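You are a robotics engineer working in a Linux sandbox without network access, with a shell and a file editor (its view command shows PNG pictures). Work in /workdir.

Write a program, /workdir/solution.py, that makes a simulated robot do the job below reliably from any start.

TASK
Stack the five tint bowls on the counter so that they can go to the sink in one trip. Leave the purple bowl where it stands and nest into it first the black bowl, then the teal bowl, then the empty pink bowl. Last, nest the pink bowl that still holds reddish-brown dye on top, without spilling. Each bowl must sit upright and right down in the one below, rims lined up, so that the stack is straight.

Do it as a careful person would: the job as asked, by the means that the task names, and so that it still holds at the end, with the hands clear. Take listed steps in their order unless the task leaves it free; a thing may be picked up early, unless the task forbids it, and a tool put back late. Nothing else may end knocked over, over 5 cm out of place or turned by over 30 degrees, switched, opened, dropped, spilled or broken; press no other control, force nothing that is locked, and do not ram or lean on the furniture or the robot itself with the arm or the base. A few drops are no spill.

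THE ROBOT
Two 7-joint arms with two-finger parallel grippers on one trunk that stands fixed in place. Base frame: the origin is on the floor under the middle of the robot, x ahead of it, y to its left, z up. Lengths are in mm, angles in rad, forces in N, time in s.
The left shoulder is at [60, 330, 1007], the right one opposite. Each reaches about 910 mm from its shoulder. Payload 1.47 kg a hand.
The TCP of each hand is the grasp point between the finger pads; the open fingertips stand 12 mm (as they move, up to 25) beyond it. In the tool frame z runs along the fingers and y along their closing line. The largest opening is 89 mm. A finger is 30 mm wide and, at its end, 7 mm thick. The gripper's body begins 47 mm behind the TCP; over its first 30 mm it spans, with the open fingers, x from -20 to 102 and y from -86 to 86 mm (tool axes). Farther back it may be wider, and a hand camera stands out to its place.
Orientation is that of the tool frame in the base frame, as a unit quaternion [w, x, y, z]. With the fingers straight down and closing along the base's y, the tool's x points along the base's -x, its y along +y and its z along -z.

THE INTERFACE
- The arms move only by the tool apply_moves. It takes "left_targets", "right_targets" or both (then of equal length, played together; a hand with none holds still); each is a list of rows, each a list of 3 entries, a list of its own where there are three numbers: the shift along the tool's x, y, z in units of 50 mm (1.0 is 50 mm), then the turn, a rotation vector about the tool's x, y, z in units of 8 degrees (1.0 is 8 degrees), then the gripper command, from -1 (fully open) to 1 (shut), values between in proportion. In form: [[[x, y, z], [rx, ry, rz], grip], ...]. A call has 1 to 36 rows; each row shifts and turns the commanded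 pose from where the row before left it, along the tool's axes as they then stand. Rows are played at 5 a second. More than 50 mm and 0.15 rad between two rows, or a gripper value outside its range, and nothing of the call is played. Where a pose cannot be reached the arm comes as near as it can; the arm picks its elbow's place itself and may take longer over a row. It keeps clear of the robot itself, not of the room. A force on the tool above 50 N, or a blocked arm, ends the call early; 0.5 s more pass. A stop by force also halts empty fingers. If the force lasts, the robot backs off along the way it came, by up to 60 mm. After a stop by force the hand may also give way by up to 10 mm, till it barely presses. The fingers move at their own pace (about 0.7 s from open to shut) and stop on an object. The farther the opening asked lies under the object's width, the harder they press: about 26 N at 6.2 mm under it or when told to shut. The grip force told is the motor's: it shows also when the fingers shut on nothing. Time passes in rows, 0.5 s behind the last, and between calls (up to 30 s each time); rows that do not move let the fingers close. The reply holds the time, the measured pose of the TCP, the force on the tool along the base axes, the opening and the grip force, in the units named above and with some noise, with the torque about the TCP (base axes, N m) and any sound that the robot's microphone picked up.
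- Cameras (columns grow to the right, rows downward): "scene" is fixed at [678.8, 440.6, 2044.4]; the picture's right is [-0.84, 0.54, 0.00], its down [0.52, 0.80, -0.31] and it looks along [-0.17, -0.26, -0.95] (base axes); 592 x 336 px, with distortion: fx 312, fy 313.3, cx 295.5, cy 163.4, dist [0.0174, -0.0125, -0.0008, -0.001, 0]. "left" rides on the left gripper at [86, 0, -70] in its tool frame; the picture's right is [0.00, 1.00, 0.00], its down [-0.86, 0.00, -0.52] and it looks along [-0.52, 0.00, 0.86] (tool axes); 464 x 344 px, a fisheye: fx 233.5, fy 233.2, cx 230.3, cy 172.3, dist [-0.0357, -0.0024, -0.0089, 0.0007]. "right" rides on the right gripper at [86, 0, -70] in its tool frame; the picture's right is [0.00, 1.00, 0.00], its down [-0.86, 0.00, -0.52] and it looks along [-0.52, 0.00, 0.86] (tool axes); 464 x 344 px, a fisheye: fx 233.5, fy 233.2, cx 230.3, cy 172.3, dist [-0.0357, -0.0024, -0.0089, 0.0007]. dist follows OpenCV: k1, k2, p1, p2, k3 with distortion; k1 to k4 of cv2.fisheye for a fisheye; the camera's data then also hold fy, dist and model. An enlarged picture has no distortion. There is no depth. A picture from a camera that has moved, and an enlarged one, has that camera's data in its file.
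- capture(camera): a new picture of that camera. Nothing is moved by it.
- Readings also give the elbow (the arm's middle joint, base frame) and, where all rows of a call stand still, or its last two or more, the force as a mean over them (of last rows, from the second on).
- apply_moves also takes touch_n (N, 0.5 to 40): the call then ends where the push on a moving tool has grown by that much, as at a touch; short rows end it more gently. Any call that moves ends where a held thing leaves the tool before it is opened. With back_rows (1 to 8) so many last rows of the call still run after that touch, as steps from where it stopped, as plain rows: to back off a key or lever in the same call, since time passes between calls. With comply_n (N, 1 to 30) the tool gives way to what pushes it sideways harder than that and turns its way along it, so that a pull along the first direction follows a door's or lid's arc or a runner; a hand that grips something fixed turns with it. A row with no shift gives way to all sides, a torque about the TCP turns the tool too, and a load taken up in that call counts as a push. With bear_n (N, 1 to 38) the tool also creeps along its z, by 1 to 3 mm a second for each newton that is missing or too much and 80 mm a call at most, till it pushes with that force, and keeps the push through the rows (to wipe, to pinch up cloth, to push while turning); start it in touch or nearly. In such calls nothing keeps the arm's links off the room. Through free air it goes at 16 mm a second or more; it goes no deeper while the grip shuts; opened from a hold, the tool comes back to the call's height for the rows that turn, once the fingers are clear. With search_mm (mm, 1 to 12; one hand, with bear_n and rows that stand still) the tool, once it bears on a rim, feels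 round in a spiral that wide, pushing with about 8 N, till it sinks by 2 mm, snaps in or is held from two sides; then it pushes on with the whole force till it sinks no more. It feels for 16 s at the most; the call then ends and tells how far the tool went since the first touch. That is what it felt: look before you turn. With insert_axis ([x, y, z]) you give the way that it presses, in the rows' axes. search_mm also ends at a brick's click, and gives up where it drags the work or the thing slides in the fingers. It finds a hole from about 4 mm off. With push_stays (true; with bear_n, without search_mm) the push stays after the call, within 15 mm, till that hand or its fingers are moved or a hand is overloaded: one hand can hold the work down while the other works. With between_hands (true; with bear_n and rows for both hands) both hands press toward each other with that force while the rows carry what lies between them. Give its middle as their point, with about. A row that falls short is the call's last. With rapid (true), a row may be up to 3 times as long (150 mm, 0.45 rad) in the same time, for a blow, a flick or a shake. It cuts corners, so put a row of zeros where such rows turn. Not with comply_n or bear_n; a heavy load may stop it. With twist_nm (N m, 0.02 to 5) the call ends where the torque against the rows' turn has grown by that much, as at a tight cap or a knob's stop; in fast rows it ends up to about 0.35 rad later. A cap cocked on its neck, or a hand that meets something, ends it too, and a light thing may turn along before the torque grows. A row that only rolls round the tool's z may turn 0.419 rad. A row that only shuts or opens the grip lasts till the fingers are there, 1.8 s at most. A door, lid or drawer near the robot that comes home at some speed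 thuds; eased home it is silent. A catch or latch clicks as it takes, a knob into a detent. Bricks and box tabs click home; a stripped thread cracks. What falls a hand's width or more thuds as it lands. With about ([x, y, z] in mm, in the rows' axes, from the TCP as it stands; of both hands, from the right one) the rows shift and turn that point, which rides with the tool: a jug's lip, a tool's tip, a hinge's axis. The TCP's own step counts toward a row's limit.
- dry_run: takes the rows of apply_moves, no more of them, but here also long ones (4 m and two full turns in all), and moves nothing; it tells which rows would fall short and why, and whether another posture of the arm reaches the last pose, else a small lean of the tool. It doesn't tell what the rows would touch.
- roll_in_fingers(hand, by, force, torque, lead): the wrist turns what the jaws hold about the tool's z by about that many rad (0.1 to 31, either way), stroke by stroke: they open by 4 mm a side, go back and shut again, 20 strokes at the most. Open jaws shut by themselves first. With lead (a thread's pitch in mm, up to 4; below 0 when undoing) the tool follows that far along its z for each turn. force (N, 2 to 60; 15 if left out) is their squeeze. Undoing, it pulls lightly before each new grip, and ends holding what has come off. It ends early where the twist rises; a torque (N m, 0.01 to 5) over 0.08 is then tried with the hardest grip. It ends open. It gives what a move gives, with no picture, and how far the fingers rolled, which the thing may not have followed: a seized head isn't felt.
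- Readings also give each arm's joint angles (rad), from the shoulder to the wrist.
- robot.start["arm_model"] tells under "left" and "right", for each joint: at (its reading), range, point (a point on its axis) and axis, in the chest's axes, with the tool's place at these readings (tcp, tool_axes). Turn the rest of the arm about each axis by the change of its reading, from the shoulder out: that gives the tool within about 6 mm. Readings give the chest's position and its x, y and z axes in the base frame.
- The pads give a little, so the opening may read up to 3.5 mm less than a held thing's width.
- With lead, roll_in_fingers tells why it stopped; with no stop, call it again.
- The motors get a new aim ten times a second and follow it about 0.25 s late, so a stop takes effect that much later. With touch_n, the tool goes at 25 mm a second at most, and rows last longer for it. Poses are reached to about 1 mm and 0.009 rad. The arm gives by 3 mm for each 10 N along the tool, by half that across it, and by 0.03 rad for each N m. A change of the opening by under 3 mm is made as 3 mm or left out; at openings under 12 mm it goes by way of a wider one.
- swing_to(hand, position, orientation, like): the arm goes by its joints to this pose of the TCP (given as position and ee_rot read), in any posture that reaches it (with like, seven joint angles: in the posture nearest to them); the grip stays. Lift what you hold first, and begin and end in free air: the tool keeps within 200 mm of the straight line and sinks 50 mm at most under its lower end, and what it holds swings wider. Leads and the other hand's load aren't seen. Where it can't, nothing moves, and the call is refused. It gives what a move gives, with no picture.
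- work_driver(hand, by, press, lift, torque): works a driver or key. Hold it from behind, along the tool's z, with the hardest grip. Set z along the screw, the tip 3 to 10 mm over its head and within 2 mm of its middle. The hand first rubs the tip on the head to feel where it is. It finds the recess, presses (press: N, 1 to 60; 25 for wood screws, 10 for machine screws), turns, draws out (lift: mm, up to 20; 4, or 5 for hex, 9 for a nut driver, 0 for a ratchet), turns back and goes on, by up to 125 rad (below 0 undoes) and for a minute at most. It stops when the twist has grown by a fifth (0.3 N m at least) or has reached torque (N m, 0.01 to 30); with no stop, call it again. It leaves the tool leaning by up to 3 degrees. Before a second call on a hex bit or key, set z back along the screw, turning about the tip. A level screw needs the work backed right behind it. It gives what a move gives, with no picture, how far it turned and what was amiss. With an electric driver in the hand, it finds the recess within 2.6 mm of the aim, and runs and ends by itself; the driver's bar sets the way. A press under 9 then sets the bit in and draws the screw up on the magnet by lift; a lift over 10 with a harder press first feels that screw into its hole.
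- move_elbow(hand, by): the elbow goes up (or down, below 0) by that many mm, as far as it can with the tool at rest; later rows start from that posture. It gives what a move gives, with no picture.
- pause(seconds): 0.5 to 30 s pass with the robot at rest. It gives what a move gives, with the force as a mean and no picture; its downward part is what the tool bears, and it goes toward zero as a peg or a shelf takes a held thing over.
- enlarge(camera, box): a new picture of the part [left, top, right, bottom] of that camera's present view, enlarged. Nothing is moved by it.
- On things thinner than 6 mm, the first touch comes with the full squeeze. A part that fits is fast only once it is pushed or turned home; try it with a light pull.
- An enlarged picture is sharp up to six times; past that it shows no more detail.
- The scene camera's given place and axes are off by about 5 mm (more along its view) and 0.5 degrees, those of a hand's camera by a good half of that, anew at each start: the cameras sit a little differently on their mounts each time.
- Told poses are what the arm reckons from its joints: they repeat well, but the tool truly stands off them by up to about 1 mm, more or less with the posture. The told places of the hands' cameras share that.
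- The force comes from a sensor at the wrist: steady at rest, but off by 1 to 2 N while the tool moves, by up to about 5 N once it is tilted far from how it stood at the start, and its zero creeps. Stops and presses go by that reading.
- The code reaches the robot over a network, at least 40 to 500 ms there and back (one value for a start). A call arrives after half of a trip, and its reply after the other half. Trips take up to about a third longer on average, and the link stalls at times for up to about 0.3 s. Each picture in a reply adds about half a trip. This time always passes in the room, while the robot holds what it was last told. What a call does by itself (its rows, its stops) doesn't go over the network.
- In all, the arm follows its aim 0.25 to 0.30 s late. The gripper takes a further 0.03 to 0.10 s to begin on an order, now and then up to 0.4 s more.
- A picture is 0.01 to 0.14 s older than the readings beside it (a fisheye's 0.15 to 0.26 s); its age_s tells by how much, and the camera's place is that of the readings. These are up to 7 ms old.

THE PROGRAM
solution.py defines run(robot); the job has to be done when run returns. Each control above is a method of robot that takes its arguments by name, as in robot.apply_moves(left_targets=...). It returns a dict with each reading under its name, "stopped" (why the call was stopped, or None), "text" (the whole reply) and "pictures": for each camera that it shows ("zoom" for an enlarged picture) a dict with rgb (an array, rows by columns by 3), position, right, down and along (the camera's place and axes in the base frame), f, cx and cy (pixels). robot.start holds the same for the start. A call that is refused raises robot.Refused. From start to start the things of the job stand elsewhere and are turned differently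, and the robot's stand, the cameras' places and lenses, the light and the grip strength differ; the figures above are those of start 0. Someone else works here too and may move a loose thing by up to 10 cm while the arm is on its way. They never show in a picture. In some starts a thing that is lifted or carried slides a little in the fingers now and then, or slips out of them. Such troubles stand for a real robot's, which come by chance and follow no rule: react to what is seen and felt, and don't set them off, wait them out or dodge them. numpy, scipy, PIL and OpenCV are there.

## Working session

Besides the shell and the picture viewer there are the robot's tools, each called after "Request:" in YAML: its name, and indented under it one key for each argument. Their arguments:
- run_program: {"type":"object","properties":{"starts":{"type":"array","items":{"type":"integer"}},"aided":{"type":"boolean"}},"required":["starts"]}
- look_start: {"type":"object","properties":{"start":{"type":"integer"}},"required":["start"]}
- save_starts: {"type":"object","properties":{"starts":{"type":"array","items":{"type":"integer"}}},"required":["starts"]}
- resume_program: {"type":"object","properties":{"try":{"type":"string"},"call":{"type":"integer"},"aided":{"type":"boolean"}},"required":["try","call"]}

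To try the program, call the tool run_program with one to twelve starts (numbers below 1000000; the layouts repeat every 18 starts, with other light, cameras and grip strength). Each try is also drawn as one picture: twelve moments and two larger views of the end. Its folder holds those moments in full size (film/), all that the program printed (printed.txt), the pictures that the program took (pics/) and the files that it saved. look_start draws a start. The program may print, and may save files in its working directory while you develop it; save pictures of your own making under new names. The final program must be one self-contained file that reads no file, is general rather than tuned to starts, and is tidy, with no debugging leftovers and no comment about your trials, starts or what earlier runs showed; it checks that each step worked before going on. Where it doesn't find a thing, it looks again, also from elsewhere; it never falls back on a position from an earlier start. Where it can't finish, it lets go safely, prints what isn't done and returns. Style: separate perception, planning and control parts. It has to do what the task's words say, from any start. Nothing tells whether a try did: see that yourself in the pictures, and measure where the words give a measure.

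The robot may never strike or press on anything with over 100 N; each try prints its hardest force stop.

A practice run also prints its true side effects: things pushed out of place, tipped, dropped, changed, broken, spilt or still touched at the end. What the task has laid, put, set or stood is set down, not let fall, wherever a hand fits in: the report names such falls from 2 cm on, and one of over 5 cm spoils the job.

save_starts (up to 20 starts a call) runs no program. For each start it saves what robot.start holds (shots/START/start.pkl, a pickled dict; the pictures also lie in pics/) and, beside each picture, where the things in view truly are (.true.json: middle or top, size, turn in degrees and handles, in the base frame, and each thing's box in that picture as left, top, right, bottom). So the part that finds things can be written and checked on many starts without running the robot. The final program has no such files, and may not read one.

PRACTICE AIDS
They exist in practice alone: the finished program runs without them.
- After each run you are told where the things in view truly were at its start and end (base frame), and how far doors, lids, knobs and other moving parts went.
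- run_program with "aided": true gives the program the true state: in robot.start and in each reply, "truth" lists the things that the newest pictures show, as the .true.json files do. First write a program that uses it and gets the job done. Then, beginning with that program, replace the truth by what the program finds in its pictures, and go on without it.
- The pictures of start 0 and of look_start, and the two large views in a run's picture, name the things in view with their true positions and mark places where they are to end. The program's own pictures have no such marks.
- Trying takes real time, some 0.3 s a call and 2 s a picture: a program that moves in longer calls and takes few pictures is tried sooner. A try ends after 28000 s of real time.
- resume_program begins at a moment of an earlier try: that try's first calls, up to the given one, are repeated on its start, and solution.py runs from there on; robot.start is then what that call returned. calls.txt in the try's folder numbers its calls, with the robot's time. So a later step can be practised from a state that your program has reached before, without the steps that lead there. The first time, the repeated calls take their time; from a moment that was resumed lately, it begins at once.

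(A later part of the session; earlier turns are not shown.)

View /workdir/pics/m0.png

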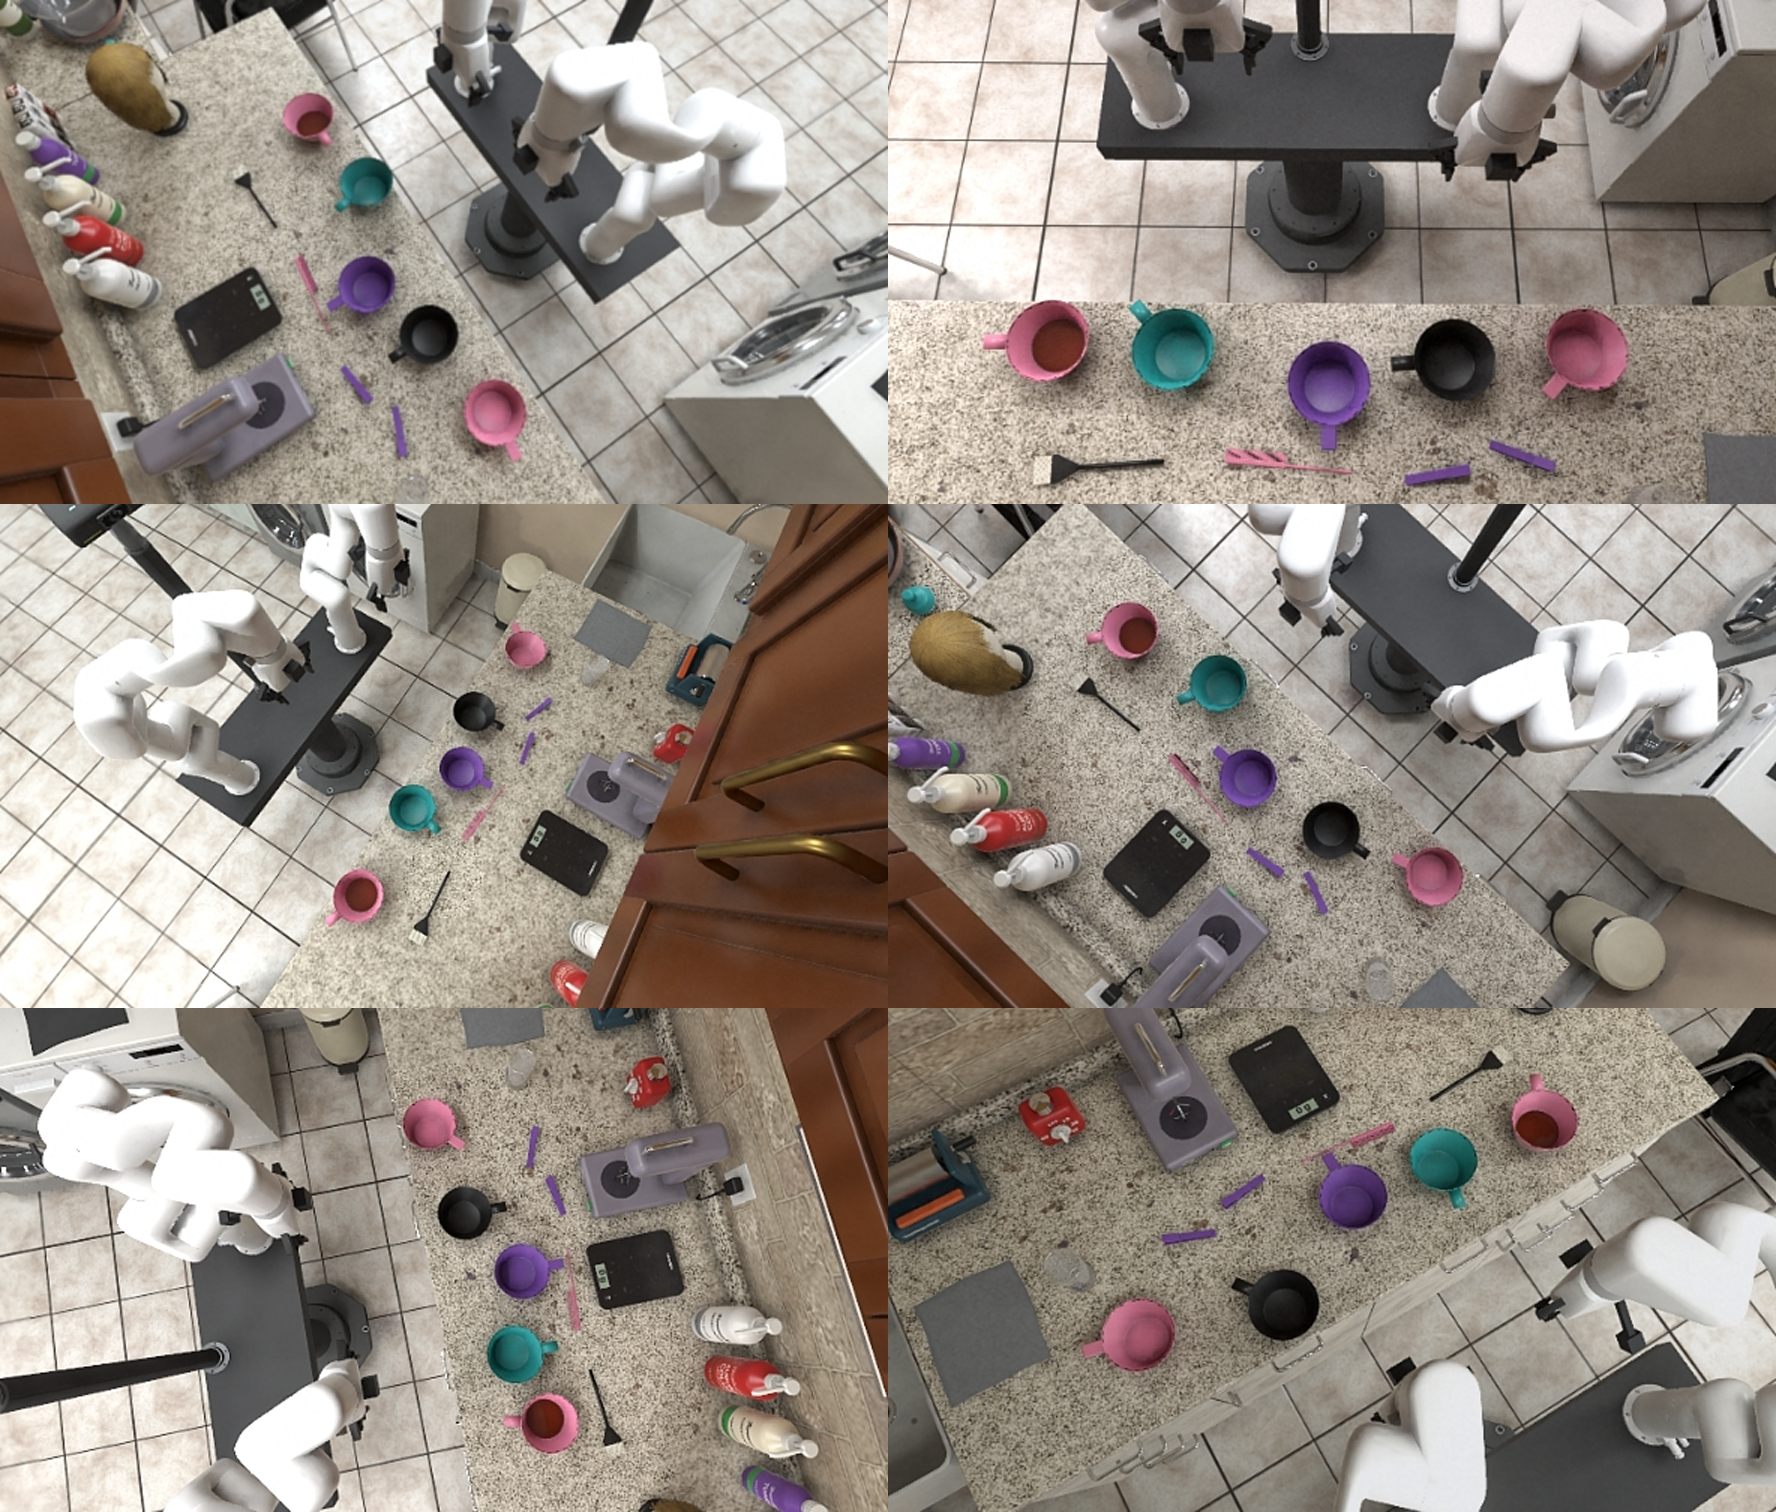

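View /workdir/pics/m1.png

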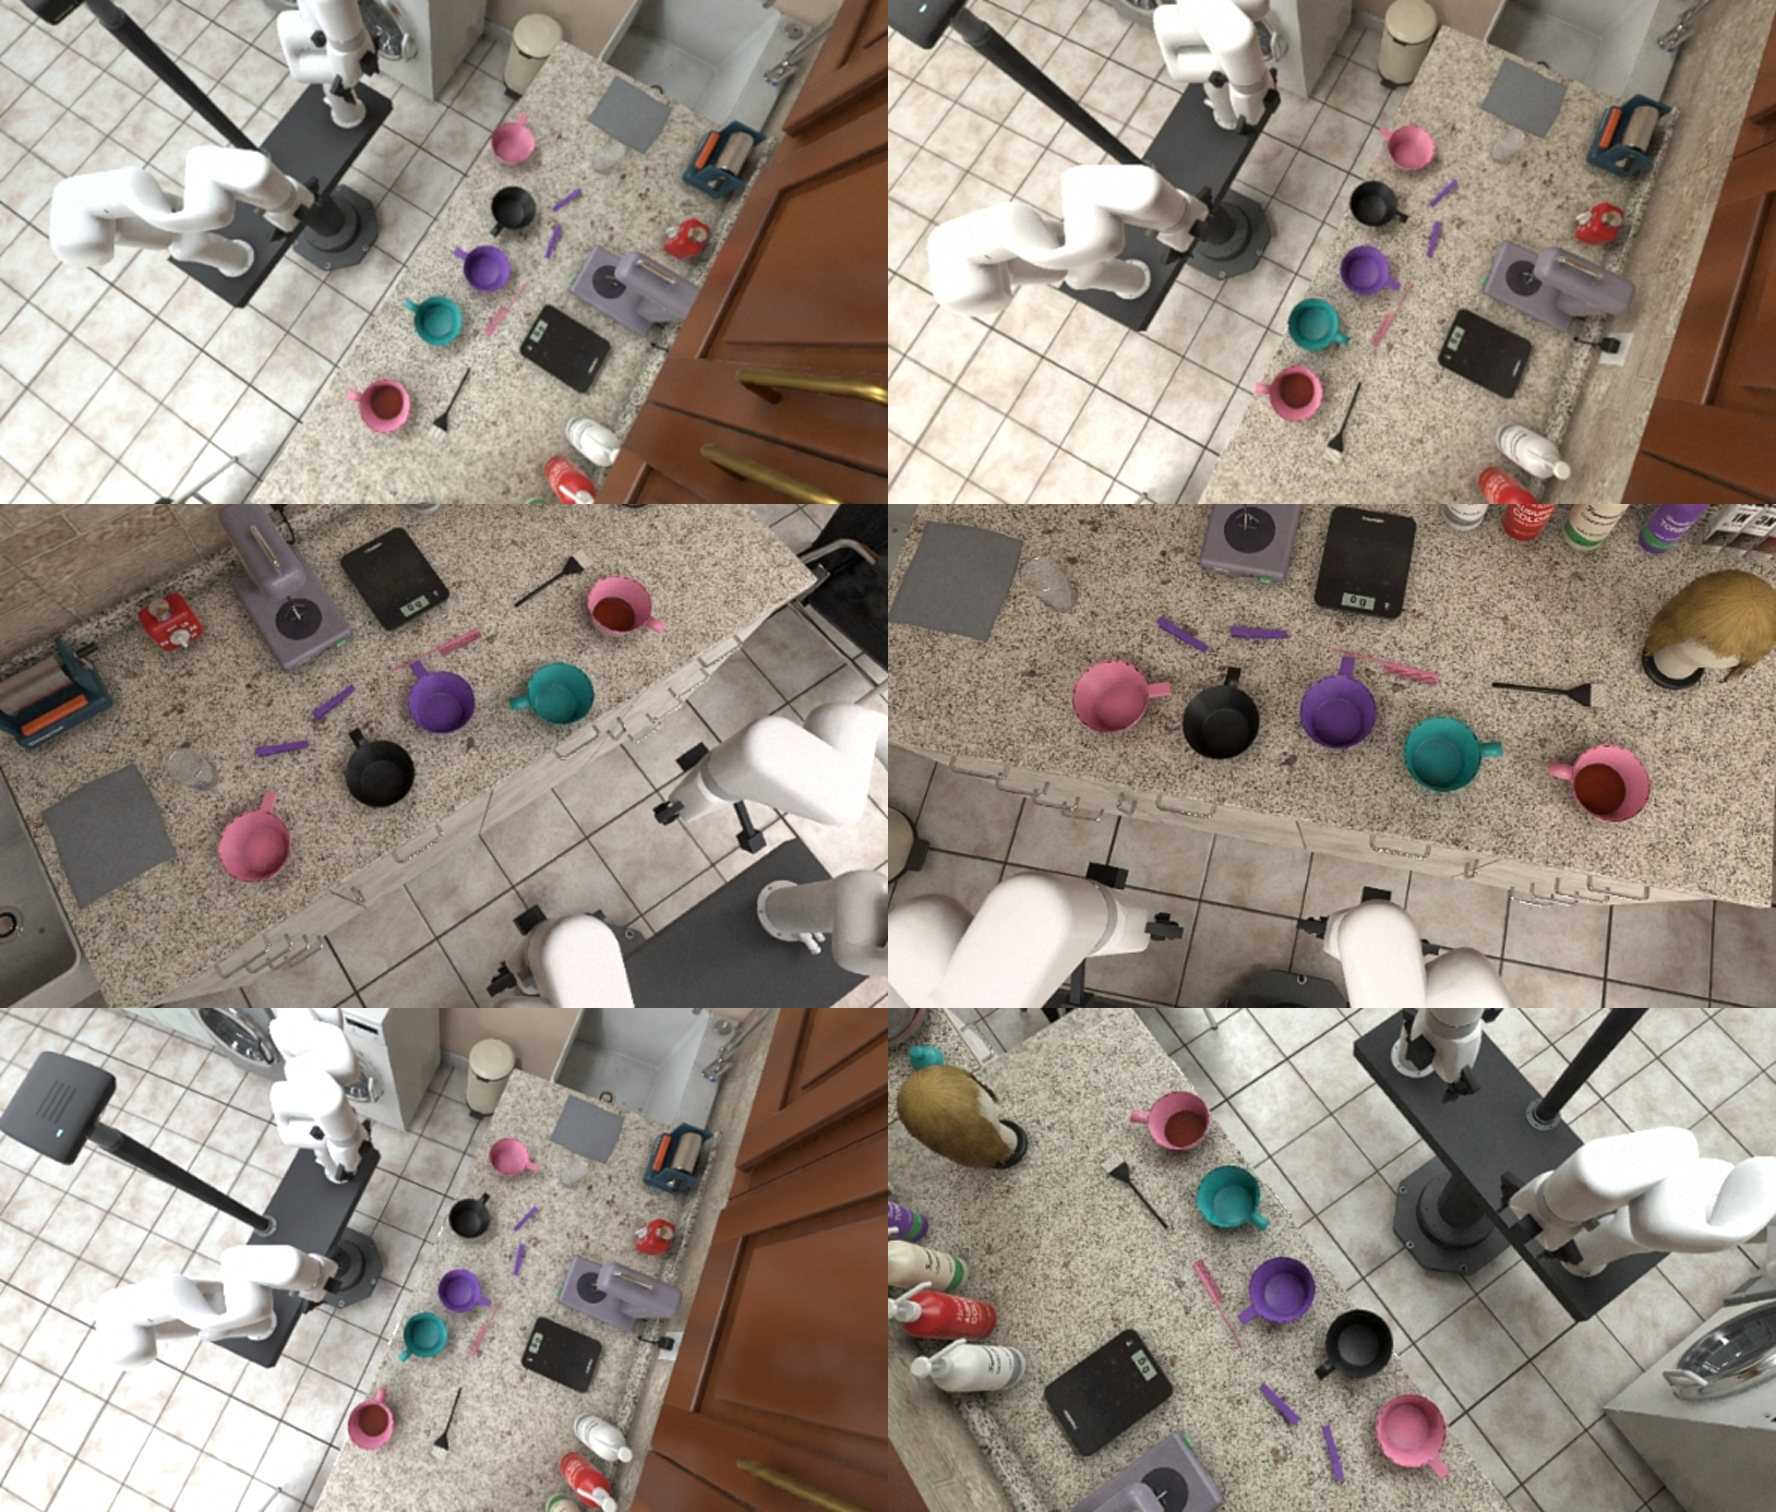

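View /workdir/pics/m2.png

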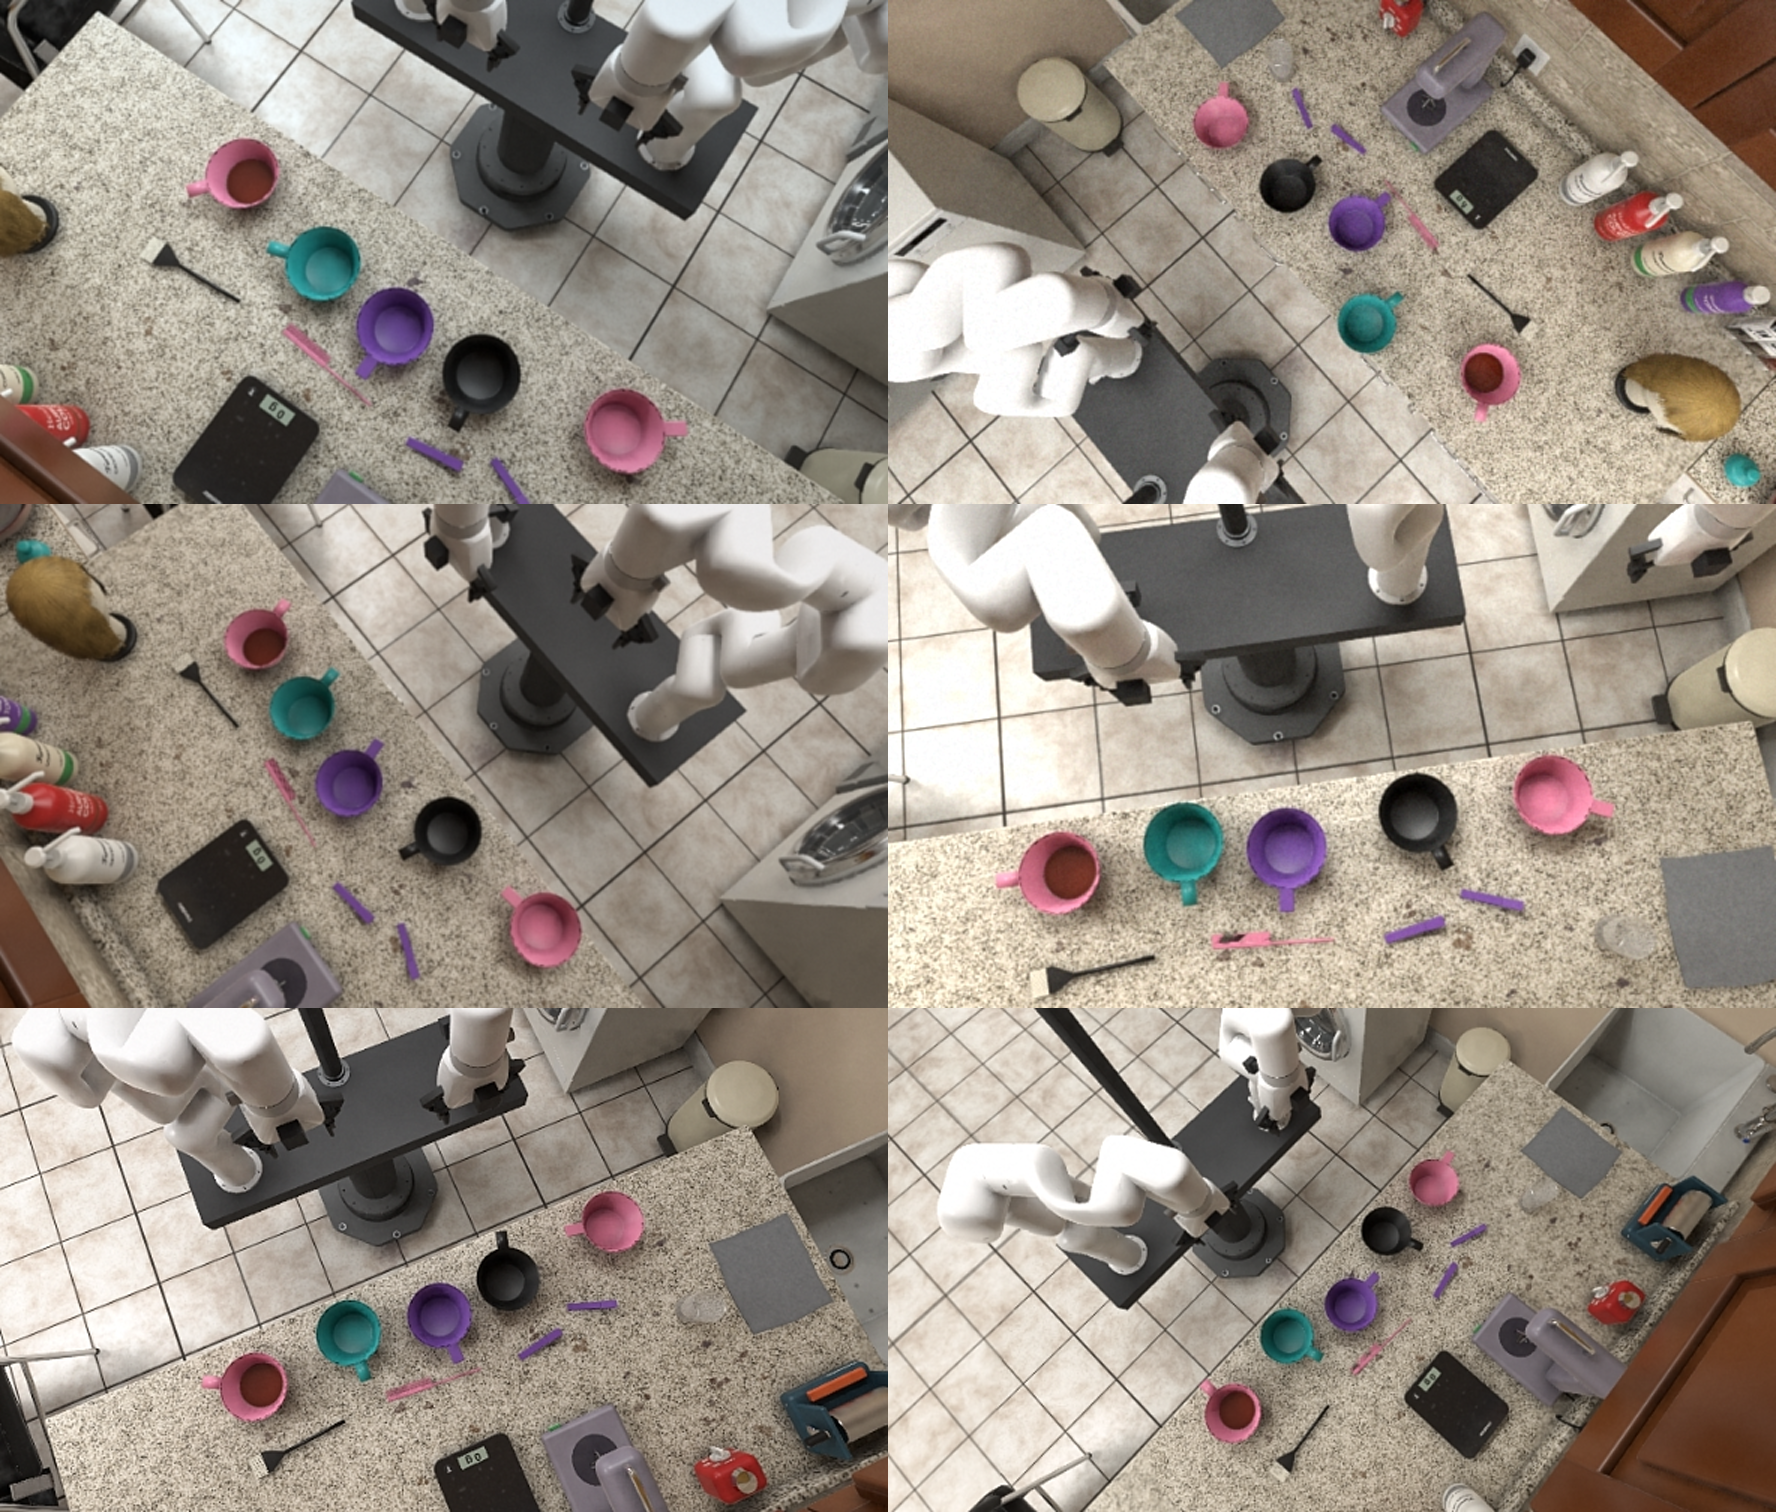

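```bash
cd /workdir; python3 -c "
import json,pickle
for s in range(18):
    t=json.load(open(f'shots/{s}/pics/000_scene.true.json'))['things']
    d=pickle.load(open(f'shots/{s}/start.pkl','rb'))
    print(s,d['left_position'],d['right_position'],d['chest position'],d['pictures']['scene']['position'],d['pictures']['scene']['f'])
    for x in t:
        if 'centre' in x or 'purple' in x['name']: print('    ',x['name'],x.get('centre',x.get('top')),x['size'],x['yaw'],x.get('foot_top_z'))
"
```

```text
0 [329.5, 211.4, 1282.8] [316.7, -49.2, 1242.1] [0.1, -0.2, 1007.0] [ 678.8  440.6 2044.4] 312.0
     black tint bowl [649.0, 304.0, 936.0] [173.0, 129.0, 61.0] 0.0 [905.0, 966.0]
     purple tint bowl [690.0, 124.0, 909.0] [66.0, 66.0] 0.0 None
     teal tint bowl [575.0, -101.0, 936.0] [173.0, 129.0, 61.0] 14.0 [905.0, 966.0]
     pink tint bowl [602.0, 541.0, 936.0] [173.0, 129.0, 61.0] 82.0 [905.0, 966.0]
     pink tint bowl [589.0, -340.0, 936.0] [173.0, 129.0, 61.0] 92.0 [905.0, 966.0]
1 [424.2, 268.4, 1192.1] [299.8, -113.1, 1269.6] [0.1, 0.1, 1007.0] [ 850.9   49.9 2086.6] 453.5
     black tint bowl [660.0, 238.0, 936.0] [173.0, 129.0, 61.0] -86.0 [905.0, 966.0]
     purple tint bowl [698.0, 50.0, 909.0] [66.0, 66.0] 0.0 None
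     teal tint bowl [631.0, -221.0, 936.0] [173.0, 129.0, 61.0] -136.0 [905.0, 966.0]
     pink tint bowl [653.0, 464.0, 936.0] [173.0, 129.0, 61.0] -44.0 [905.0, 966.0]
     pink tint bowl [631.0, -435.0, 936.0] [173.0, 129.0, 61.0] -88.0 [905.0, 966.0]
     purple tint bowl [717.0, 50.0, 936.0] [173.0, 129.0, 61.0] 0.0 [905.0, 966.0]
2 [368.6, 280.4, 1260.1] [315.3, -53.9, 1264.3] [0.0, -0.0, 1007.1] [ 837.2 -237.2 2096.2] 258.7
     black tint bowl [689.0, 230.0, 936.0] [173.0, 129.0, 61.0] 0.0 [905.0, 966.0]
     purple tint bowl [730.0, 50.0, 909.0] [66.0, 66.0] 0.0 None
     teal tint bowl [684.0, -130.0, 936.0] [173.0, 129.0, 61.0] -10.0 [905.0, 966.0]
     pink tint bowl [689.0, 527.0, 936.0] [173.0, 129.0, 61.0] 139.0 [905.0, 966.0]
     pink tint bowl [666.0, -423.0, 936.0] [173.0, 129.0, 61.0] -107.0 [905.0, 966.0]
3 [332.5, 206.7, 1179.3] [366.5, -135.7, 1182.5] [0.2, -0.0, 1007.0] [ 568.8  111.  2159.1] 338.6
     black tint bowl [658.0, 218.0, 936.0] [173.0, 129.0, 61.0] 99.0 [905.0, 966.0]
     purple tint bowl [706.0, -27.0, 909.0] [66.0, 66.0] -88.0 None
     teal tint bowl [609.0, -241.0, 936.0] [173.0, 129.0, 61.0] -23.0 [905.0, 966.0]
     pink tint bowl [579.0, 431.0, 936.0] [173.0, 129.0, 61.0] -72.0 [905.0, 966.0]
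     pink tint bowl [661.0, -485.0, 936.0] [173.0, 129.0, 61.0] -34.0 [905.0, 966.0]
     purple tint bowl [707.0, -45.0, 936.0] [173.0, 129.0, 61.0] -88.0 [905.0, 966.0]
4 [316.5, 229.8, 1205.7] [377.2, -106.1, 1204.3] [0.1, 0.0, 1006.9] [ 569.1  -14.8 2102.6] 311.6
     black tint bowl [683.0, 219.0, 936.0] [173.0, 129.0, 61.0] -2.0 [905.0, 966.0]
     purple tint bowl [771.0, 50.0, 909.0] [66.0, 66.0] 0.0 None
     teal tint bowl [729.0, -140.0, 936.0] [173.0, 129.0, 61.0] 0.0 [905.0, 966.0]
     pink tint bowl [636.0, 452.0, 936.0] [173.0, 129.0, 61.0] -46.0 [905.0, 966.0]
     pink tint bowl [738.0, -306.0, 936.0] [173.0, 129.0, 61.0] 166.0 [905.0, 966.0]
5 [354.7, 166.2, 1212.2] [368.1, -134.5, 1185.3] [0.2, -0.0, 1006.9] [ 390.2  280.7 2130.6] 418.6
     black tint bowl [636.0, 254.0, 936.0] [173.0, 129.0, 61.0] 36.0 [905.0, 966.0]
     purple tint bowl [740.0, 19.0, 909.0] [66.0, 66.0] 0.0 None
     teal tint bowl [699.0, -174.0, 936.0] [173.0, 129.0, 61.0] 165.0 [905.0, 966.0]
     pink tint bowl [711.0, 520.0, 936.0] [173.0, 129.0, 61.0] 77.0 [905.0, 966.0]
     pink tint bowl [703.0, -413.0, 936.0] [173.0, 129.0, 61.0] -25.0 [905.0, 966.0]
6 [325.3, 218.0, 1266.2] [375.0, -112.9, 1193.8] [-0.0, -0.1, 1007.1] [ 804.9 -170.5 2108. ] 265.9
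     black tint bowl [772.0, 246.0, 936.0] [173.0, 129.0, 61.0] -94.0 [905.0, 966.0]
     purple tint bowl [802.0, 65.0, 909.0] [66.0, 66.0] -178.0 None
     teal tint bowl [747.0, -136.0, 936.0] [173.0, 129.0, 61.0] -175.0 [905.0, 966.0]
     pink tint bowl [661.0, 462.0, 936.0] [173.0, 129.0, 61.0] 99.0 [905.0, 966.0]
     pink tint bowl [749.0, -402.0, 936.0] [173.0, 129.0, 61.0] -163.0 [905.0, 966.0]
7 [349.8, 176.3, 1192.7] [369.1, -129.7, 1222.4] [0.1, 0.2, 1007.0] [ 717.5 -175.4 2048.5] 268.9
     black tint bowl [680.0, 180.0, 936.0] [173.0, 129.0, 61.0] 0.0 [905.0, 966.0]
     purple tint bowl [721.0, 0.0, 909.0] [66.0, 66.0] 0.0 None
     teal tint bowl [679.0, -190.0, 936.0] [173.0, 129.0, 61.0] 0.0 [905.0, 966.0]
     pink tint bowl [668.0, 384.0, 936.0] [173.0, 129.0, 61.0] 174.0 [905.0, 966.0]
     pink tint bowl [683.0, -371.0, 936.0] [173.0, 129.0, 61.0] -161.0 [905.0, 966.0]
8 [323.2, 222.5, 1253.6] [376.0, -109.5, 1180.5] [-0.0, 0.1, 1007.0] [ 396.1  320.9 2122.6] 411.8
     black tint bowl [749.0, 260.0, 936.0] [173.0, 129.0, 61.0] 0.0 [905.0, 966.0]
     purple tint bowl [790.0, 80.0, 909.0] [66.0, 66.0] 0.0 None
     teal tint bowl [682.0, -115.0, 936.0] [173.0, 129.0, 61.0] 70.0 [905.0, 966.0]
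     pink tint bowl [750.0, 516.0, 936.0] [173.0, 129.0, 61.0] -45.0 [905.0, 966.0]
     pink tint bowl [756.0, -363.0, 936.0] [173.0, 129.0, 61.0] -156.0 [905.0, 966.0]
9 [344.7, 186.1, 1275.0] [377.3, -103.7, 1199.2] [0.1, -0.0, 1007.0] [ 390.4  -55.7 2110.7] 456.1
     black tint bowl [702.0, 194.0, 936.0] [173.0, 129.0, 61.0] -1.0 [905.0, 966.0]
     purple tint bowl [740.0, -4.0, 909.0] [66.0, 66.0] 0.0 None
     teal tint bowl [704.0, -214.0, 936.0] [173.0, 129.0, 61.0] -74.0 [905.0, 966.0]
     pink tint bowl [700.0, 379.0, 936.0] [173.0, 129.0, 61.0] -70.0 [905.0, 966.0]
     pink tint bowl [703.0, -468.0, 936.0] [173.0, 129.0, 61.0] 85.0 [905.0, 966.0]
10 [320.1, 225.4, 1219.5] [381.5, -87.8, 1189.0] [-0.1, -0.0, 1007.1] [ 693.2  -68.8 2104.8] 242.0
     black tint bowl [630.0, 296.0, 936.0] [173.0, 129.0, 61.0] 77.0 [905.0, 966.0]
     purple tint bowl [689.0, 50.0, 909.0] [66.0, 66.0] 0.0 None
     teal tint bowl [639.0, -133.0, 936.0] [173.0, 129.0, 61.0] -111.0 [905.0, 966.0]
     pink tint bowl [684.0, 531.0, 936.0] [173.0, 129.0, 61.0] 0.0 [905.0, 966.0]
     pink tint bowl [603.0, -395.0, 936.0] [173.0, 129.0, 61.0] 95.0 [905.0, 966.0]
     purple tint bowl [708.0, 50.0, 936.0] [173.0, 129.0, 61.0] 0.0 [905.0, 966.0]
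11 [337.7, 198.6, 1209.7] [307.3, -90.2, 1254.6] [0.0, -0.1, 1007.1] [ 720.5  192.2 2093. ] 368.8
     black tint bowl [667.0, 180.0, 936.0] [173.0, 129.0, 61.0] 0.0 [905.0, 966.0]
     purple tint bowl [708.0, 0.0, 909.0] [66.0, 66.0] 0.0 None
     teal tint bowl [678.0, -210.0, 936.0] [173.0, 129.0, 61.0] 104.0 [905.0, 966.0]
     pink tint bowl [668.0, 388.0, 936.0] [173.0, 129.0, 61.0] 90.0 [905.0, 966.0]
     pink tint bowl [686.0, -446.0, 936.0] [173.0, 129.0, 61.0] -42.0 [905.0, 966.0]
12 [324.5, 218.8, 1206.8] [317.6, -42.3, 1157.1] [-0.1, 0.2, 1007.0] [ 803.6  246.2 2099.4] 433.4
     black tint bowl [742.0, 264.0, 936.0] [173.0, 129.0, 61.0] 6.0 [905.0, 966.0]
     purple tint bowl [740.0, 92.0, 909.0] [66.0, 66.0] 0.0 None
     teal tint bowl [727.0, -97.0, 936.0] [173.0, 129.0, 61.0] -73.0 [905.0, 966.0]
     pink tint bowl [656.0, 527.0, 936.0] [173.0, 129.0, 61.0] 125.0 [905.0, 966.0]
     pink tint bowl [683.0, -315.0, 936.0] [173.0, 129.0, 61.0] -36.0 [905.0, 966.0]
13 [292.4, 260.6, 1234.3] [313.3, -63.5, 1279.5] [0.2, -0.0, 1006.9] [ 532.6   -7.6 2166.6] 341.5
     black tint bowl [699.0, 311.0, 936.0] [173.0, 129.0, 61.0] 0.0 [905.0, 966.0]
     purple tint bowl [740.0, 131.0, 909.0] [66.0, 66.0] 0.0 None
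     teal tint bowl [615.0, -57.0, 936.0] [173.0, 129.0, 61.0] -3.0 [905.0, 966.0]
     pink tint bowl [679.0, 553.0, 936.0] [173.0, 129.0, 61.0] 45.0 [905.0, 966.0]
     pink tint bowl [710.0, -338.0, 936.0] [173.0, 129.0, 61.0] -148.0 [905.0, 966.0]
14 [278.9, 157.8, 1283.4] [387.2, -58.1, 1236.8] [-0.0, 0.1, 1007.0] [ 710.1  317.2 2088. ] 374.9
     black tint bowl [664.0, 245.0, 936.0] [173.0, 129.0, 61.0] -11.0 [905.0, 966.0]
     purple tint bowl [743.0, 51.0, 909.0] [66.0, 66.0] -162.0 None
     teal tint bowl [709.0, -140.0, 936.0] [173.0, 129.0, 61.0] -167.0 [905.0, 966.0]
     pink tint bowl [617.0, 491.0, 936.0] [173.0, 129.0, 61.0] -81.0 [905.0, 966.0]
     pink tint bowl [698.0, -327.0, 936.0] [173.0, 129.0, 61.0] -162.0 [905.0, 966.0]
15 [296.1, 653.4, 1182.1] [376.7, -106.4, 1223.6] [0.2, -0.1, 1007.1] [ 674.   100.7 2130.9] 456.1
     black tint bowl [602.0, 266.0, 936.0] [173.0, 129.0, 61.0] 19.0 [905.0, 966.0]
     purple tint bowl [611.0, 31.0, 909.0] [66.0, 66.0] -7.0 None
     teal tint bowl [595.0, -140.0, 936.0] [173.0, 129.0, 61.0] 0.0 [905.0, 966.0]
     pink tint bowl [594.0, 510.0, 936.0] [173.0, 129.0, 61.0] 66.0 [905.0, 966.0]
     pink tint bowl [597.0, -369.0, 936.0] [173.0, 129.0, 61.0] -90.0 [905.0, 966.0]
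     purple tint bowl [629.0, 28.0, 936.0] [173.0, 129.0, 61.0] -7.0 [905.0, 966.0]
16 [350.7, 174.5, 1264.7] [303.3, -103.0, 1281.1] [0.0, -0.1, 1007.2] [ 713.3  -28.7 2097.2] 355.7
     black tint bowl [599.0, 169.0, 936.0] [173.0, 129.0, 61.0] 164.0 [905.0, 966.0]
     purple tint bowl [630.0, 0.0, 909.0] [66.0, 66.0] 0.0 None
     teal tint bowl [607.0, -188.0, 936.0] [173.0, 129.0, 61.0] -1.0 [905.0, 966.0]
     pink tint bowl [589.0, 407.0, 936.0] [173.0, 129.0, 61.0] -101.0 [905.0, 966.0]
     pink tint bowl [605.0, -420.0, 936.0] [173.0, 129.0, 61.0] -118.0 [905.0, 966.0]
17 [339.8, 194.3, 1217.3] [381.3, -87.1, 1183.1] [0.0, -0.0, 1007.0] [ 756.5 -116.9 2050.5] 283.5
     black tint bowl [660.0, 217.0, 936.0] [173.0, 129.0, 61.0] 16.0 [905.0, 966.0]
     purple tint bowl [702.0, 3.0, 909.0] [66.0, 66.0] 91.0 None
     teal tint bowl [652.0, -161.0, 936.0] [173.0, 129.0, 61.0] 10.0 [905.0, 966.0]
     pink tint bowl [646.0, 422.0, 936.0] [173.0, 129.0, 61.0] 101.0 [905.0, 966.0]
     pink tint bowl [644.0, -384.0, 936.0] [173.0, 129.0, 61.0] -180.0 [905.0, 966.0]
     purple tint bowl [702.0, 21.0, 936.0] [173.0, 129.0, 61.0] 91.0 [905.0, 966.0]
```

```bash
mkdir -p /workdir/dev; cd /workdir; cat > dev/base.py <<'EOF'
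import numpy as np, cv2, pickle
from scipy.spatial.transform import Rotation as Rot

def quat_R(q):
    return Rot.from_quat([q[1],q[2],q[3],q[0]]).as_matrix()
def down_R(yaw, pitch=0.0):
    """yaw: direction of tool -x about base z."""
    R0=np.array([[-1,0,0],[0,1,0],[0,0,-1.]])
    return Rot.from_euler('z',yaw).as_matrix()@R0@Rot.from_euler('y',pitch).as_matrix()

class Arm:
    def __init__(s,robot,side):
        s.robot=robot; s.side=side; r=robot.start
        s.p=np.array(r[side+'_position'],float); s.R=quat_R(r[side+'_ee_rot']); s.grip=-1.0; s.last=r
    def rows(s,p,R,step=40,turn=0.13,grip=None,n=None):
        g=s.grip if grip is None else grip
        d=np.array(p,float)-s.p; rv=Rot.from_matrix(s.R.T@R).as_rotvec()
        if n is None: n=max(1,int(np.ceil(np.linalg.norm(d)/step)),int(np.ceil(np.linalg.norm(rv)/turn)))
        out=[];Rc=s.R
        for i in range(n):
            out.append([list(map(float,Rc.T@d/n/50)),list(map(float,rv/n/np.radians(8))),float(g)])
            Rc=Rc@Rot.from_rotvec(rv/n).as_matrix()
        return out
    def move(s,p,R=None,grip=None,step=40,turn=0.13,n=None,hold=0,**kw):
        R=s.R if R is None else R
        rows=s.rows(p,R,step,turn,grip,n)
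        if grip is not None: s.grip=grip
        rows+=[[[0,0,0],[0,0,0],float(s.grip)]]*hold
        for i in range(0,len(rows),36):
            r=s.robot.apply_moves(**{s.side+'_targets':rows[i:i+36]},**kw)
            if r['stopped']: break
        s.last=r
        s.p=np.array(r[s.side+'_position'],float); s.R=quat_R(r[s.side+'_ee_rot'])
        print(s.side,'->',np.round(p,1),'at',s.p,'F',r[s.side+'_force'],'T',r[s.side+'_wrist_torque'],'gap',r[s.side+'_finger_gap'],r[s.side+'_gripper_force'],r['stopped'],list(r.get('pictures',{})))
        return r
EOF
cat dev/base.py > solution.py; cat >> solution.py <<'EOF'

def run(robot):
    T=robot.start['truth']
    print(T)
    L=Arm(robot,'left')
    r=robot.enlarge(camera='scene',box=[300,240,380,320]); print(r['text'], {k:v for k,v in r['pictures']['zoom'].items() if k!='rgb'})
    r=robot.enlarge(camera='scene',box=[210,150,310,250])
    r=L.move([600,300,1060],down_R(0)); print(r['text'])
    r=robot.capture(camera='left'); print(r['text'])
    r=L.move([640,304,1010],down_R(0))
    r=robot.capture(camera='left')
    r=robot.enlarge(camera='left',box=[110,60,350,260]); print({k:v for k,v in r['pictures']['zoom'].items() if k!='rgb'})
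    # side views
    r=L.move([500,541,1050],down_R(0))
    r=L.move([500,541,960],down_R(0,np.radians(-45)))
    r=robot.capture(camera='left')
    r=robot.enlarge(camera='left',box=[110,60,350,260])
    r=L.move([470,560,880+30],down_R(0,np.radians(-70)))
    r=robot.capture(camera='left')
    r=robot.enlarge(camera='left',box=[110,60,350,260])
EOF
python3 -c "
import sys; sys.path.insert(0,'dev')
from base import *
print(down_R(0,np.radians(-45)), down_R(0,np.radians(45)))"
```

```text
[[-0.70710678  0.          0.70710678]
 [ 0.          1.          0.        ]
 [-0.70710678  0.         -0.70710678]] [[-0.70710678  0.         -0.70710678]
 [ 0.          1.          0.        ]
 [ 0.70710678  0.         -0.70710678]]
```

```bash
cd /workdir; cat dev/base.py > solution.py; cat >> solution.py <<'EOF'

def run(robot):
    T=robot.start['truth']
    print(T)
    L=Arm(robot,'left')
    r=robot.enlarge(camera='scene',box=[300,240,380,320]); print(r['text'], {k:v for k,v in r['pictures']['zoom'].items() if k!='rgb'})
    r=robot.enlarge(camera='scene',box=[210,150,310,250])
    r=L.move([600,300,1060],down_R(0)); print(r['text'])
    r=robot.capture(camera='left'); print(r['text'])
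    r=L.move([640,304,1010],down_R(0))
    r=robot.capture(camera='left')
    r=robot.enlarge(camera='left',box=[110,60,350,260]); print({k:v for k,v in r['pictures']['zoom'].items() if k!='rgb'})
    r=L.move([600,523,1030],down_R(0))
    r=robot.capture(camera='left')
    r=L.move([500,541,1050],down_R(0))
    r=L.move([490,541,965],down_R(0,np.radians(-45)))
    r=robot.capture(camera='left')
    r=robot.enlarge(camera='left',box=[130,100,330,250])
    r=L.move([490,541,1050],down_R(0,np.radians(-45)))
EOF
```

```text
(no output)
```

Request:
run_program:
  starts: [0]
  aided: true

```text
start 0: the program ran to its end; ended at 14 s after 14 calls; force stops 0; side effects: none; picture: runs/002_start0/film.png
truly, at the start (base frame, mm): black tint bowl middle [649.0, 304.0, 936.0], turned 0.0 degrees; purple tint bowl top [690.0, 124.0, 909.0], turned 0.0 degrees; teal tint bowl middle [575.0, -101.0, 936.0], turned 14.0 degrees; black bowl top [630.0, 304.0, 909.0], turned 0.0 degrees; pink tint bowl middle [602.0, 541.0, 936.0], turned 82.0 degrees; teal bowl top [557.0, -106.0, 909.0], turned 14.0 degrees; pink tint bowl middle [589.0, -340.0, 936.0], turned 92.0 degrees; pink tint bowl top [599.0, 523.0, 909.0], turned 82.0 degrees
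truly, at the end (base frame, mm): black tint bowl middle [649.0, 304.0, 936.0], turned 0.0 degrees; purple tint bowl top [690.0, 124.0, 909.0], turned 0.0 degrees; teal tint bowl middle [575.0, -101.0, 936.0], turned 14.0 degrees; black bowl top [630.0, 304.0, 909.0], turned 0.0 degrees; pink tint bowl middle [602.0, 541.0, 936.0], turned 82.0 degrees; teal bowl top [557.0, -106.0, 909.0], turned 14.0 degrees; pink tint bowl middle [589.0, -340.0, 936.0], turned 92.0 degrees; pink tint bowl top [599.0, 523.0, 909.0], turned 82.0 degrees; second purple clip jaw middle [800.0, 444.0, 917.0], turned to -0.0 degrees (shut 0.0, open 28.0); measuring beaker middle [830.0, 560.0, 955.0], turned -90.0 degrees; purple sectioning clip middle [799.0, 442.0, 910.0], turned -110.0 degrees; top roller drawer middle [686.0, 687.0, 757.0], slid to 0.0 (shut 0.0, open 352.0); grey bar cloth middle [832.0, 769.0, 908.0], its own corners [[723.0, 872.0, 908.0], [717.0, 674.0, 908.0], [936.0, 668.0, 908.0], [941.0, 866.0, 908.0]], 100% lying open; first purple clip jaw middle [830.0, 303.0, 917.0], turned to -0.0 degrees (shut 0.0, open 28.0); purple sectioning clip middle [830.0, 302.0, 910.0], turned -80.0 degrees; tint drawer middle [688.0, 262.0, 770.0], slid to 0.0 (shut 0.0, open 352.0)
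truly, parts that move: first purple clip jaw turns from 0 (shut) to 28 (open) degrees: -0 at the start, -0 to -0 on the way, -0 at the end; second purple clip jaw turns from 0 (shut) to 28 (open) degrees: -0 at the start, -0 to -0 on the way, -0 at the end; tint drawer slides from 0 (shut) to 352 (open) mm: 0 at the start, 0 to 0 on the way, 0 at the end; color mixer start button slides from 0 (shut) to 3 (open) mm: -0 at the start, -0 to -0 on the way, -0 at the end; top roller drawer slides from 0 (shut) to 352 (open) mm: 0 at the start, 0 to 0 on the way, 0 at the end
.0, 304.0, 909.0], 'size': [66.0, 66.0], 'yaw': 0.0}, {'name': 'pink tint bowl', 'centre': [602.0, 541.0, 936.0], 'size': [173.0, 129.0, 61.0], 'yaw': 82.0, 'tilt': 0, 'foot_top_z': [905.0, 966.0]}, {'name': 'teal bowl', 'top': [557.0, -106.0, 909.0], 'size': [66.0, 66.0], 'yaw': 14.0}, {'name': 'pink tint bowl', 'centre': [589.0, -340.0, 936.0], 'size': [173.0, 129.0, 61.0], 'yaw': 92.0, 'tilt': 0, 'foot_top_z': [905.0, 966.0]}, {'name': 'pink tint bowl', 'top': [599.0, 523.0, 909.0], 'size': [66.0, 66.0], 'yaw': 82.0}]
4.22 times; it has an f, cx and cy of its own {'position': array([ 678.8,  440.6, 2044.4]), 'right': array([-0.8395,  0.5434,  0.    ]), 'down': array([ 0.516 ,  0.7971, -0.3136]), 'along': array([-0.1704, -0.2633, -0.9495]), 'f': 1315.2, 'cx': 108.5, 'cy': -321.3, 'age_s': 0.016}
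left -> [ 600  300 1060] at [ 600.4  300.7 1060.4] F [0.1, -0.1, -0.2] T [0.01, 0.02, 0.0] gap 88.8 0.0 None []
clock: 4.0
left_position: [600.4, 300.7, 1060.4]
left_ee_rot: [0.0, 0.0, 1.0, 0.0]
left_force: [0.1, -0.1, -0.2]
left_wrist_torque: [0.01, 0.02, 0.0]
left_finger_gap: 88.8
left_gripper_force: 0.0
left_joint angles: [-0.099, 0.223, 0.18, 1.501, -0.04, 1.422, -3.061]
left_elbow: [174.9, 332.0, 1281.0]
right_position: [316.7, -49.2, 1242.1]
right_ee_rot: [0.0, 0.001, 1.0, -0.001]
right_force: [-0.1, 0.2, 0.0]
right_wrist_torque: [-0.04, 0.0, 0.0]
right_finger_gap: 88.8
right_gripper_force: 0.0
right_joint angles: [0.852, -0.159, -0.017, 1.4, -0.003, 1.901, -2.307]
right_elbow: [64.0, -326.2, 1305.0]
left joints allow a turn about the tool's z of: [0.0, -6.109]
chest position: [0.1, -0.2, 1007.0]
chest axes: [[1.0, 0.0, 0.0], [0.0, 1.0, 0.0], [0.0, 0.0, 1.0]]
taken
left -> [ 640  304 1010] at [ 639.8  304.2 1009.9] F [-0.4, -0.5, 0.0] T [0.06, -0.08, 0.01] gap 88.8 0.1 None []
{'position': array([ 554.3,  303.4, 1078.5]), 'right': array([-1.e-03,  1.e+00,  3.e-04]), 'down': array([8.571e-01, 7.000e-04, 5.152e-01]), 'along': array([ 5.152e-01,  8.000e-04, -8.571e-01]), 'f': 363.4, 'cx': 232.6, 'cy': 259.4, 'age_s': 0.176}
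left -> [ 600  523 1030] at [ 600.8  521.2 1029.6] F [-0.3, 0.1, 0.0] T [-0.02, -0.05, 0.0] gap 88.8 0.1 None []
left -> [ 500  541 1050] at [ 500.1  541.1 1049.8] F [-0.4, 0.6, 0.2] T [-0.08, -0.06, 0.0] gap 88.8 0.0 None []
left -> [490 541 965] at [489.8 540.  965. ] F [-0.1, 0.0, 0.0] T [0.0, 0.0, 0.0] gap 88.8 0.0 None []
left -> [ 490  541 1050] at [ 490.   543.  1049.1] F [-0.3, -0.1, -0.1] T [0.01, -0.04, 0.02] gap 88.8 0.0 None []
```

```bash
cd /workdir; ls -R runs/002_start0; cat runs/002_start0/calls.txt; python3 -c "
import cv2,glob,numpy as np
fs=sorted(glob.glob('runs/002_start0/pics/*.png'))
for f in fs: print(f,cv2.imread(f).shape)
"
```

```text
runs/002_start0:
calls.txt
film
film.png
pics
printed.txt
solution.py

runs/002_start0/film:
00_0s.png
01_0s.png
02_5s.png
03_5s.png
04_5s.png
05_5s.png
06_11s.png
07_11s.png
08_11s.png
09_11s.png
10_14s.png
11_14s.png

runs/002_start0/pics:
000_left.json
000_left.png
000_right.json
000_right.png
000_scene.json
000_scene.png
001_zoom.json
001_zoom.png
002_zoom.json
002_zoom.png
004_left.json
004_left.png
007_left.json
007_left.png
008_zoom.json
008_zoom.png
010_left.json
010_left.png
014_left.json
014_left.png
015_zoom.json
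015_zoom.png
1 0.1 s enlarge
2 0.3 s enlarge
3 4.0 s apply_moves
4 4.1 s capture
5 5.3 s apply_moves
6 5.4 s capture
7 5.5 s enlarge
8 8.1 s apply_moves
9 8.1 s capture
10 9.5 s apply_moves
11 11.5 s apply_moves
12 11.6 s capture
13 11.6 s enlarge
14 13.7 s apply_moves
runs/002_start0/pics/000_left.png (344, 464, 3)
runs/002_start0/pics/000_right.png (344, 464, 3)
runs/002_start0/pics/000_scene.png (336, 592, 3)
runs/002_start0/pics/001_zoom.png (335, 592, 3)
runs/002_start0/pics/002_zoom.png (335, 592, 3)
runs/002_start0/pics/004_left.png (344, 464, 3)
runs/002_start0/pics/007_left.png (344, 464, 3)
runs/002_start0/pics/008_zoom.png (464, 464, 3)
runs/002_start0/pics/010_left.png (344, 464, 3)
runs/002_start0/pics/014_left.png (344, 464, 3)
runs/002_start0/pics/015_zoom.png (464, 464, 3)
```

```bash
cd /workdir; cat > dev/mont.py <<'EOF'
import cv2,sys,numpy as np
def mont(ims,out,cols=2,scale=1.0):
    ims=[cv2.imread(i) if isinstance(i,str) else i for i in ims]
    ims=[cv2.resize(i,None,fx=scale,fy=scale,interpolation=cv2.INTER_CUBIC if scale>1 else cv2.INTER_AREA) for i in ims]
    h=max(i.shape[0] for i in ims); w=max(i.shape[1] for i in ims)
    rows=(len(ims)+cols-1)//cols
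    M=np.zeros((rows*h,cols*w,3),np.uint8)
    for k,i in enumerate(ims):
        M[k//cols*h:k//cols*h+i.shape[0],k%cols*w:k%cols*w+i.shape[1]]=i
    cv2.imwrite(out,M)
if __name__=='__main__':
    mont(sys.argv[4:],sys.argv[1],int(sys.argv[2]),float(sys.argv[3]))
EOF
P=runs/002_start0/pics; python3 dev/mont.py pics/a.png 3 1.1 $P/001_zoom.png $P/002_zoom.png $P/004_left.png $P/007_left.png $P/008_zoom.png $P/010_left.png; python3 dev/mont.py pics/b.png 2 1.8 $P/014_left.png $P/015_zoom.png
```

```text
(no output)
```

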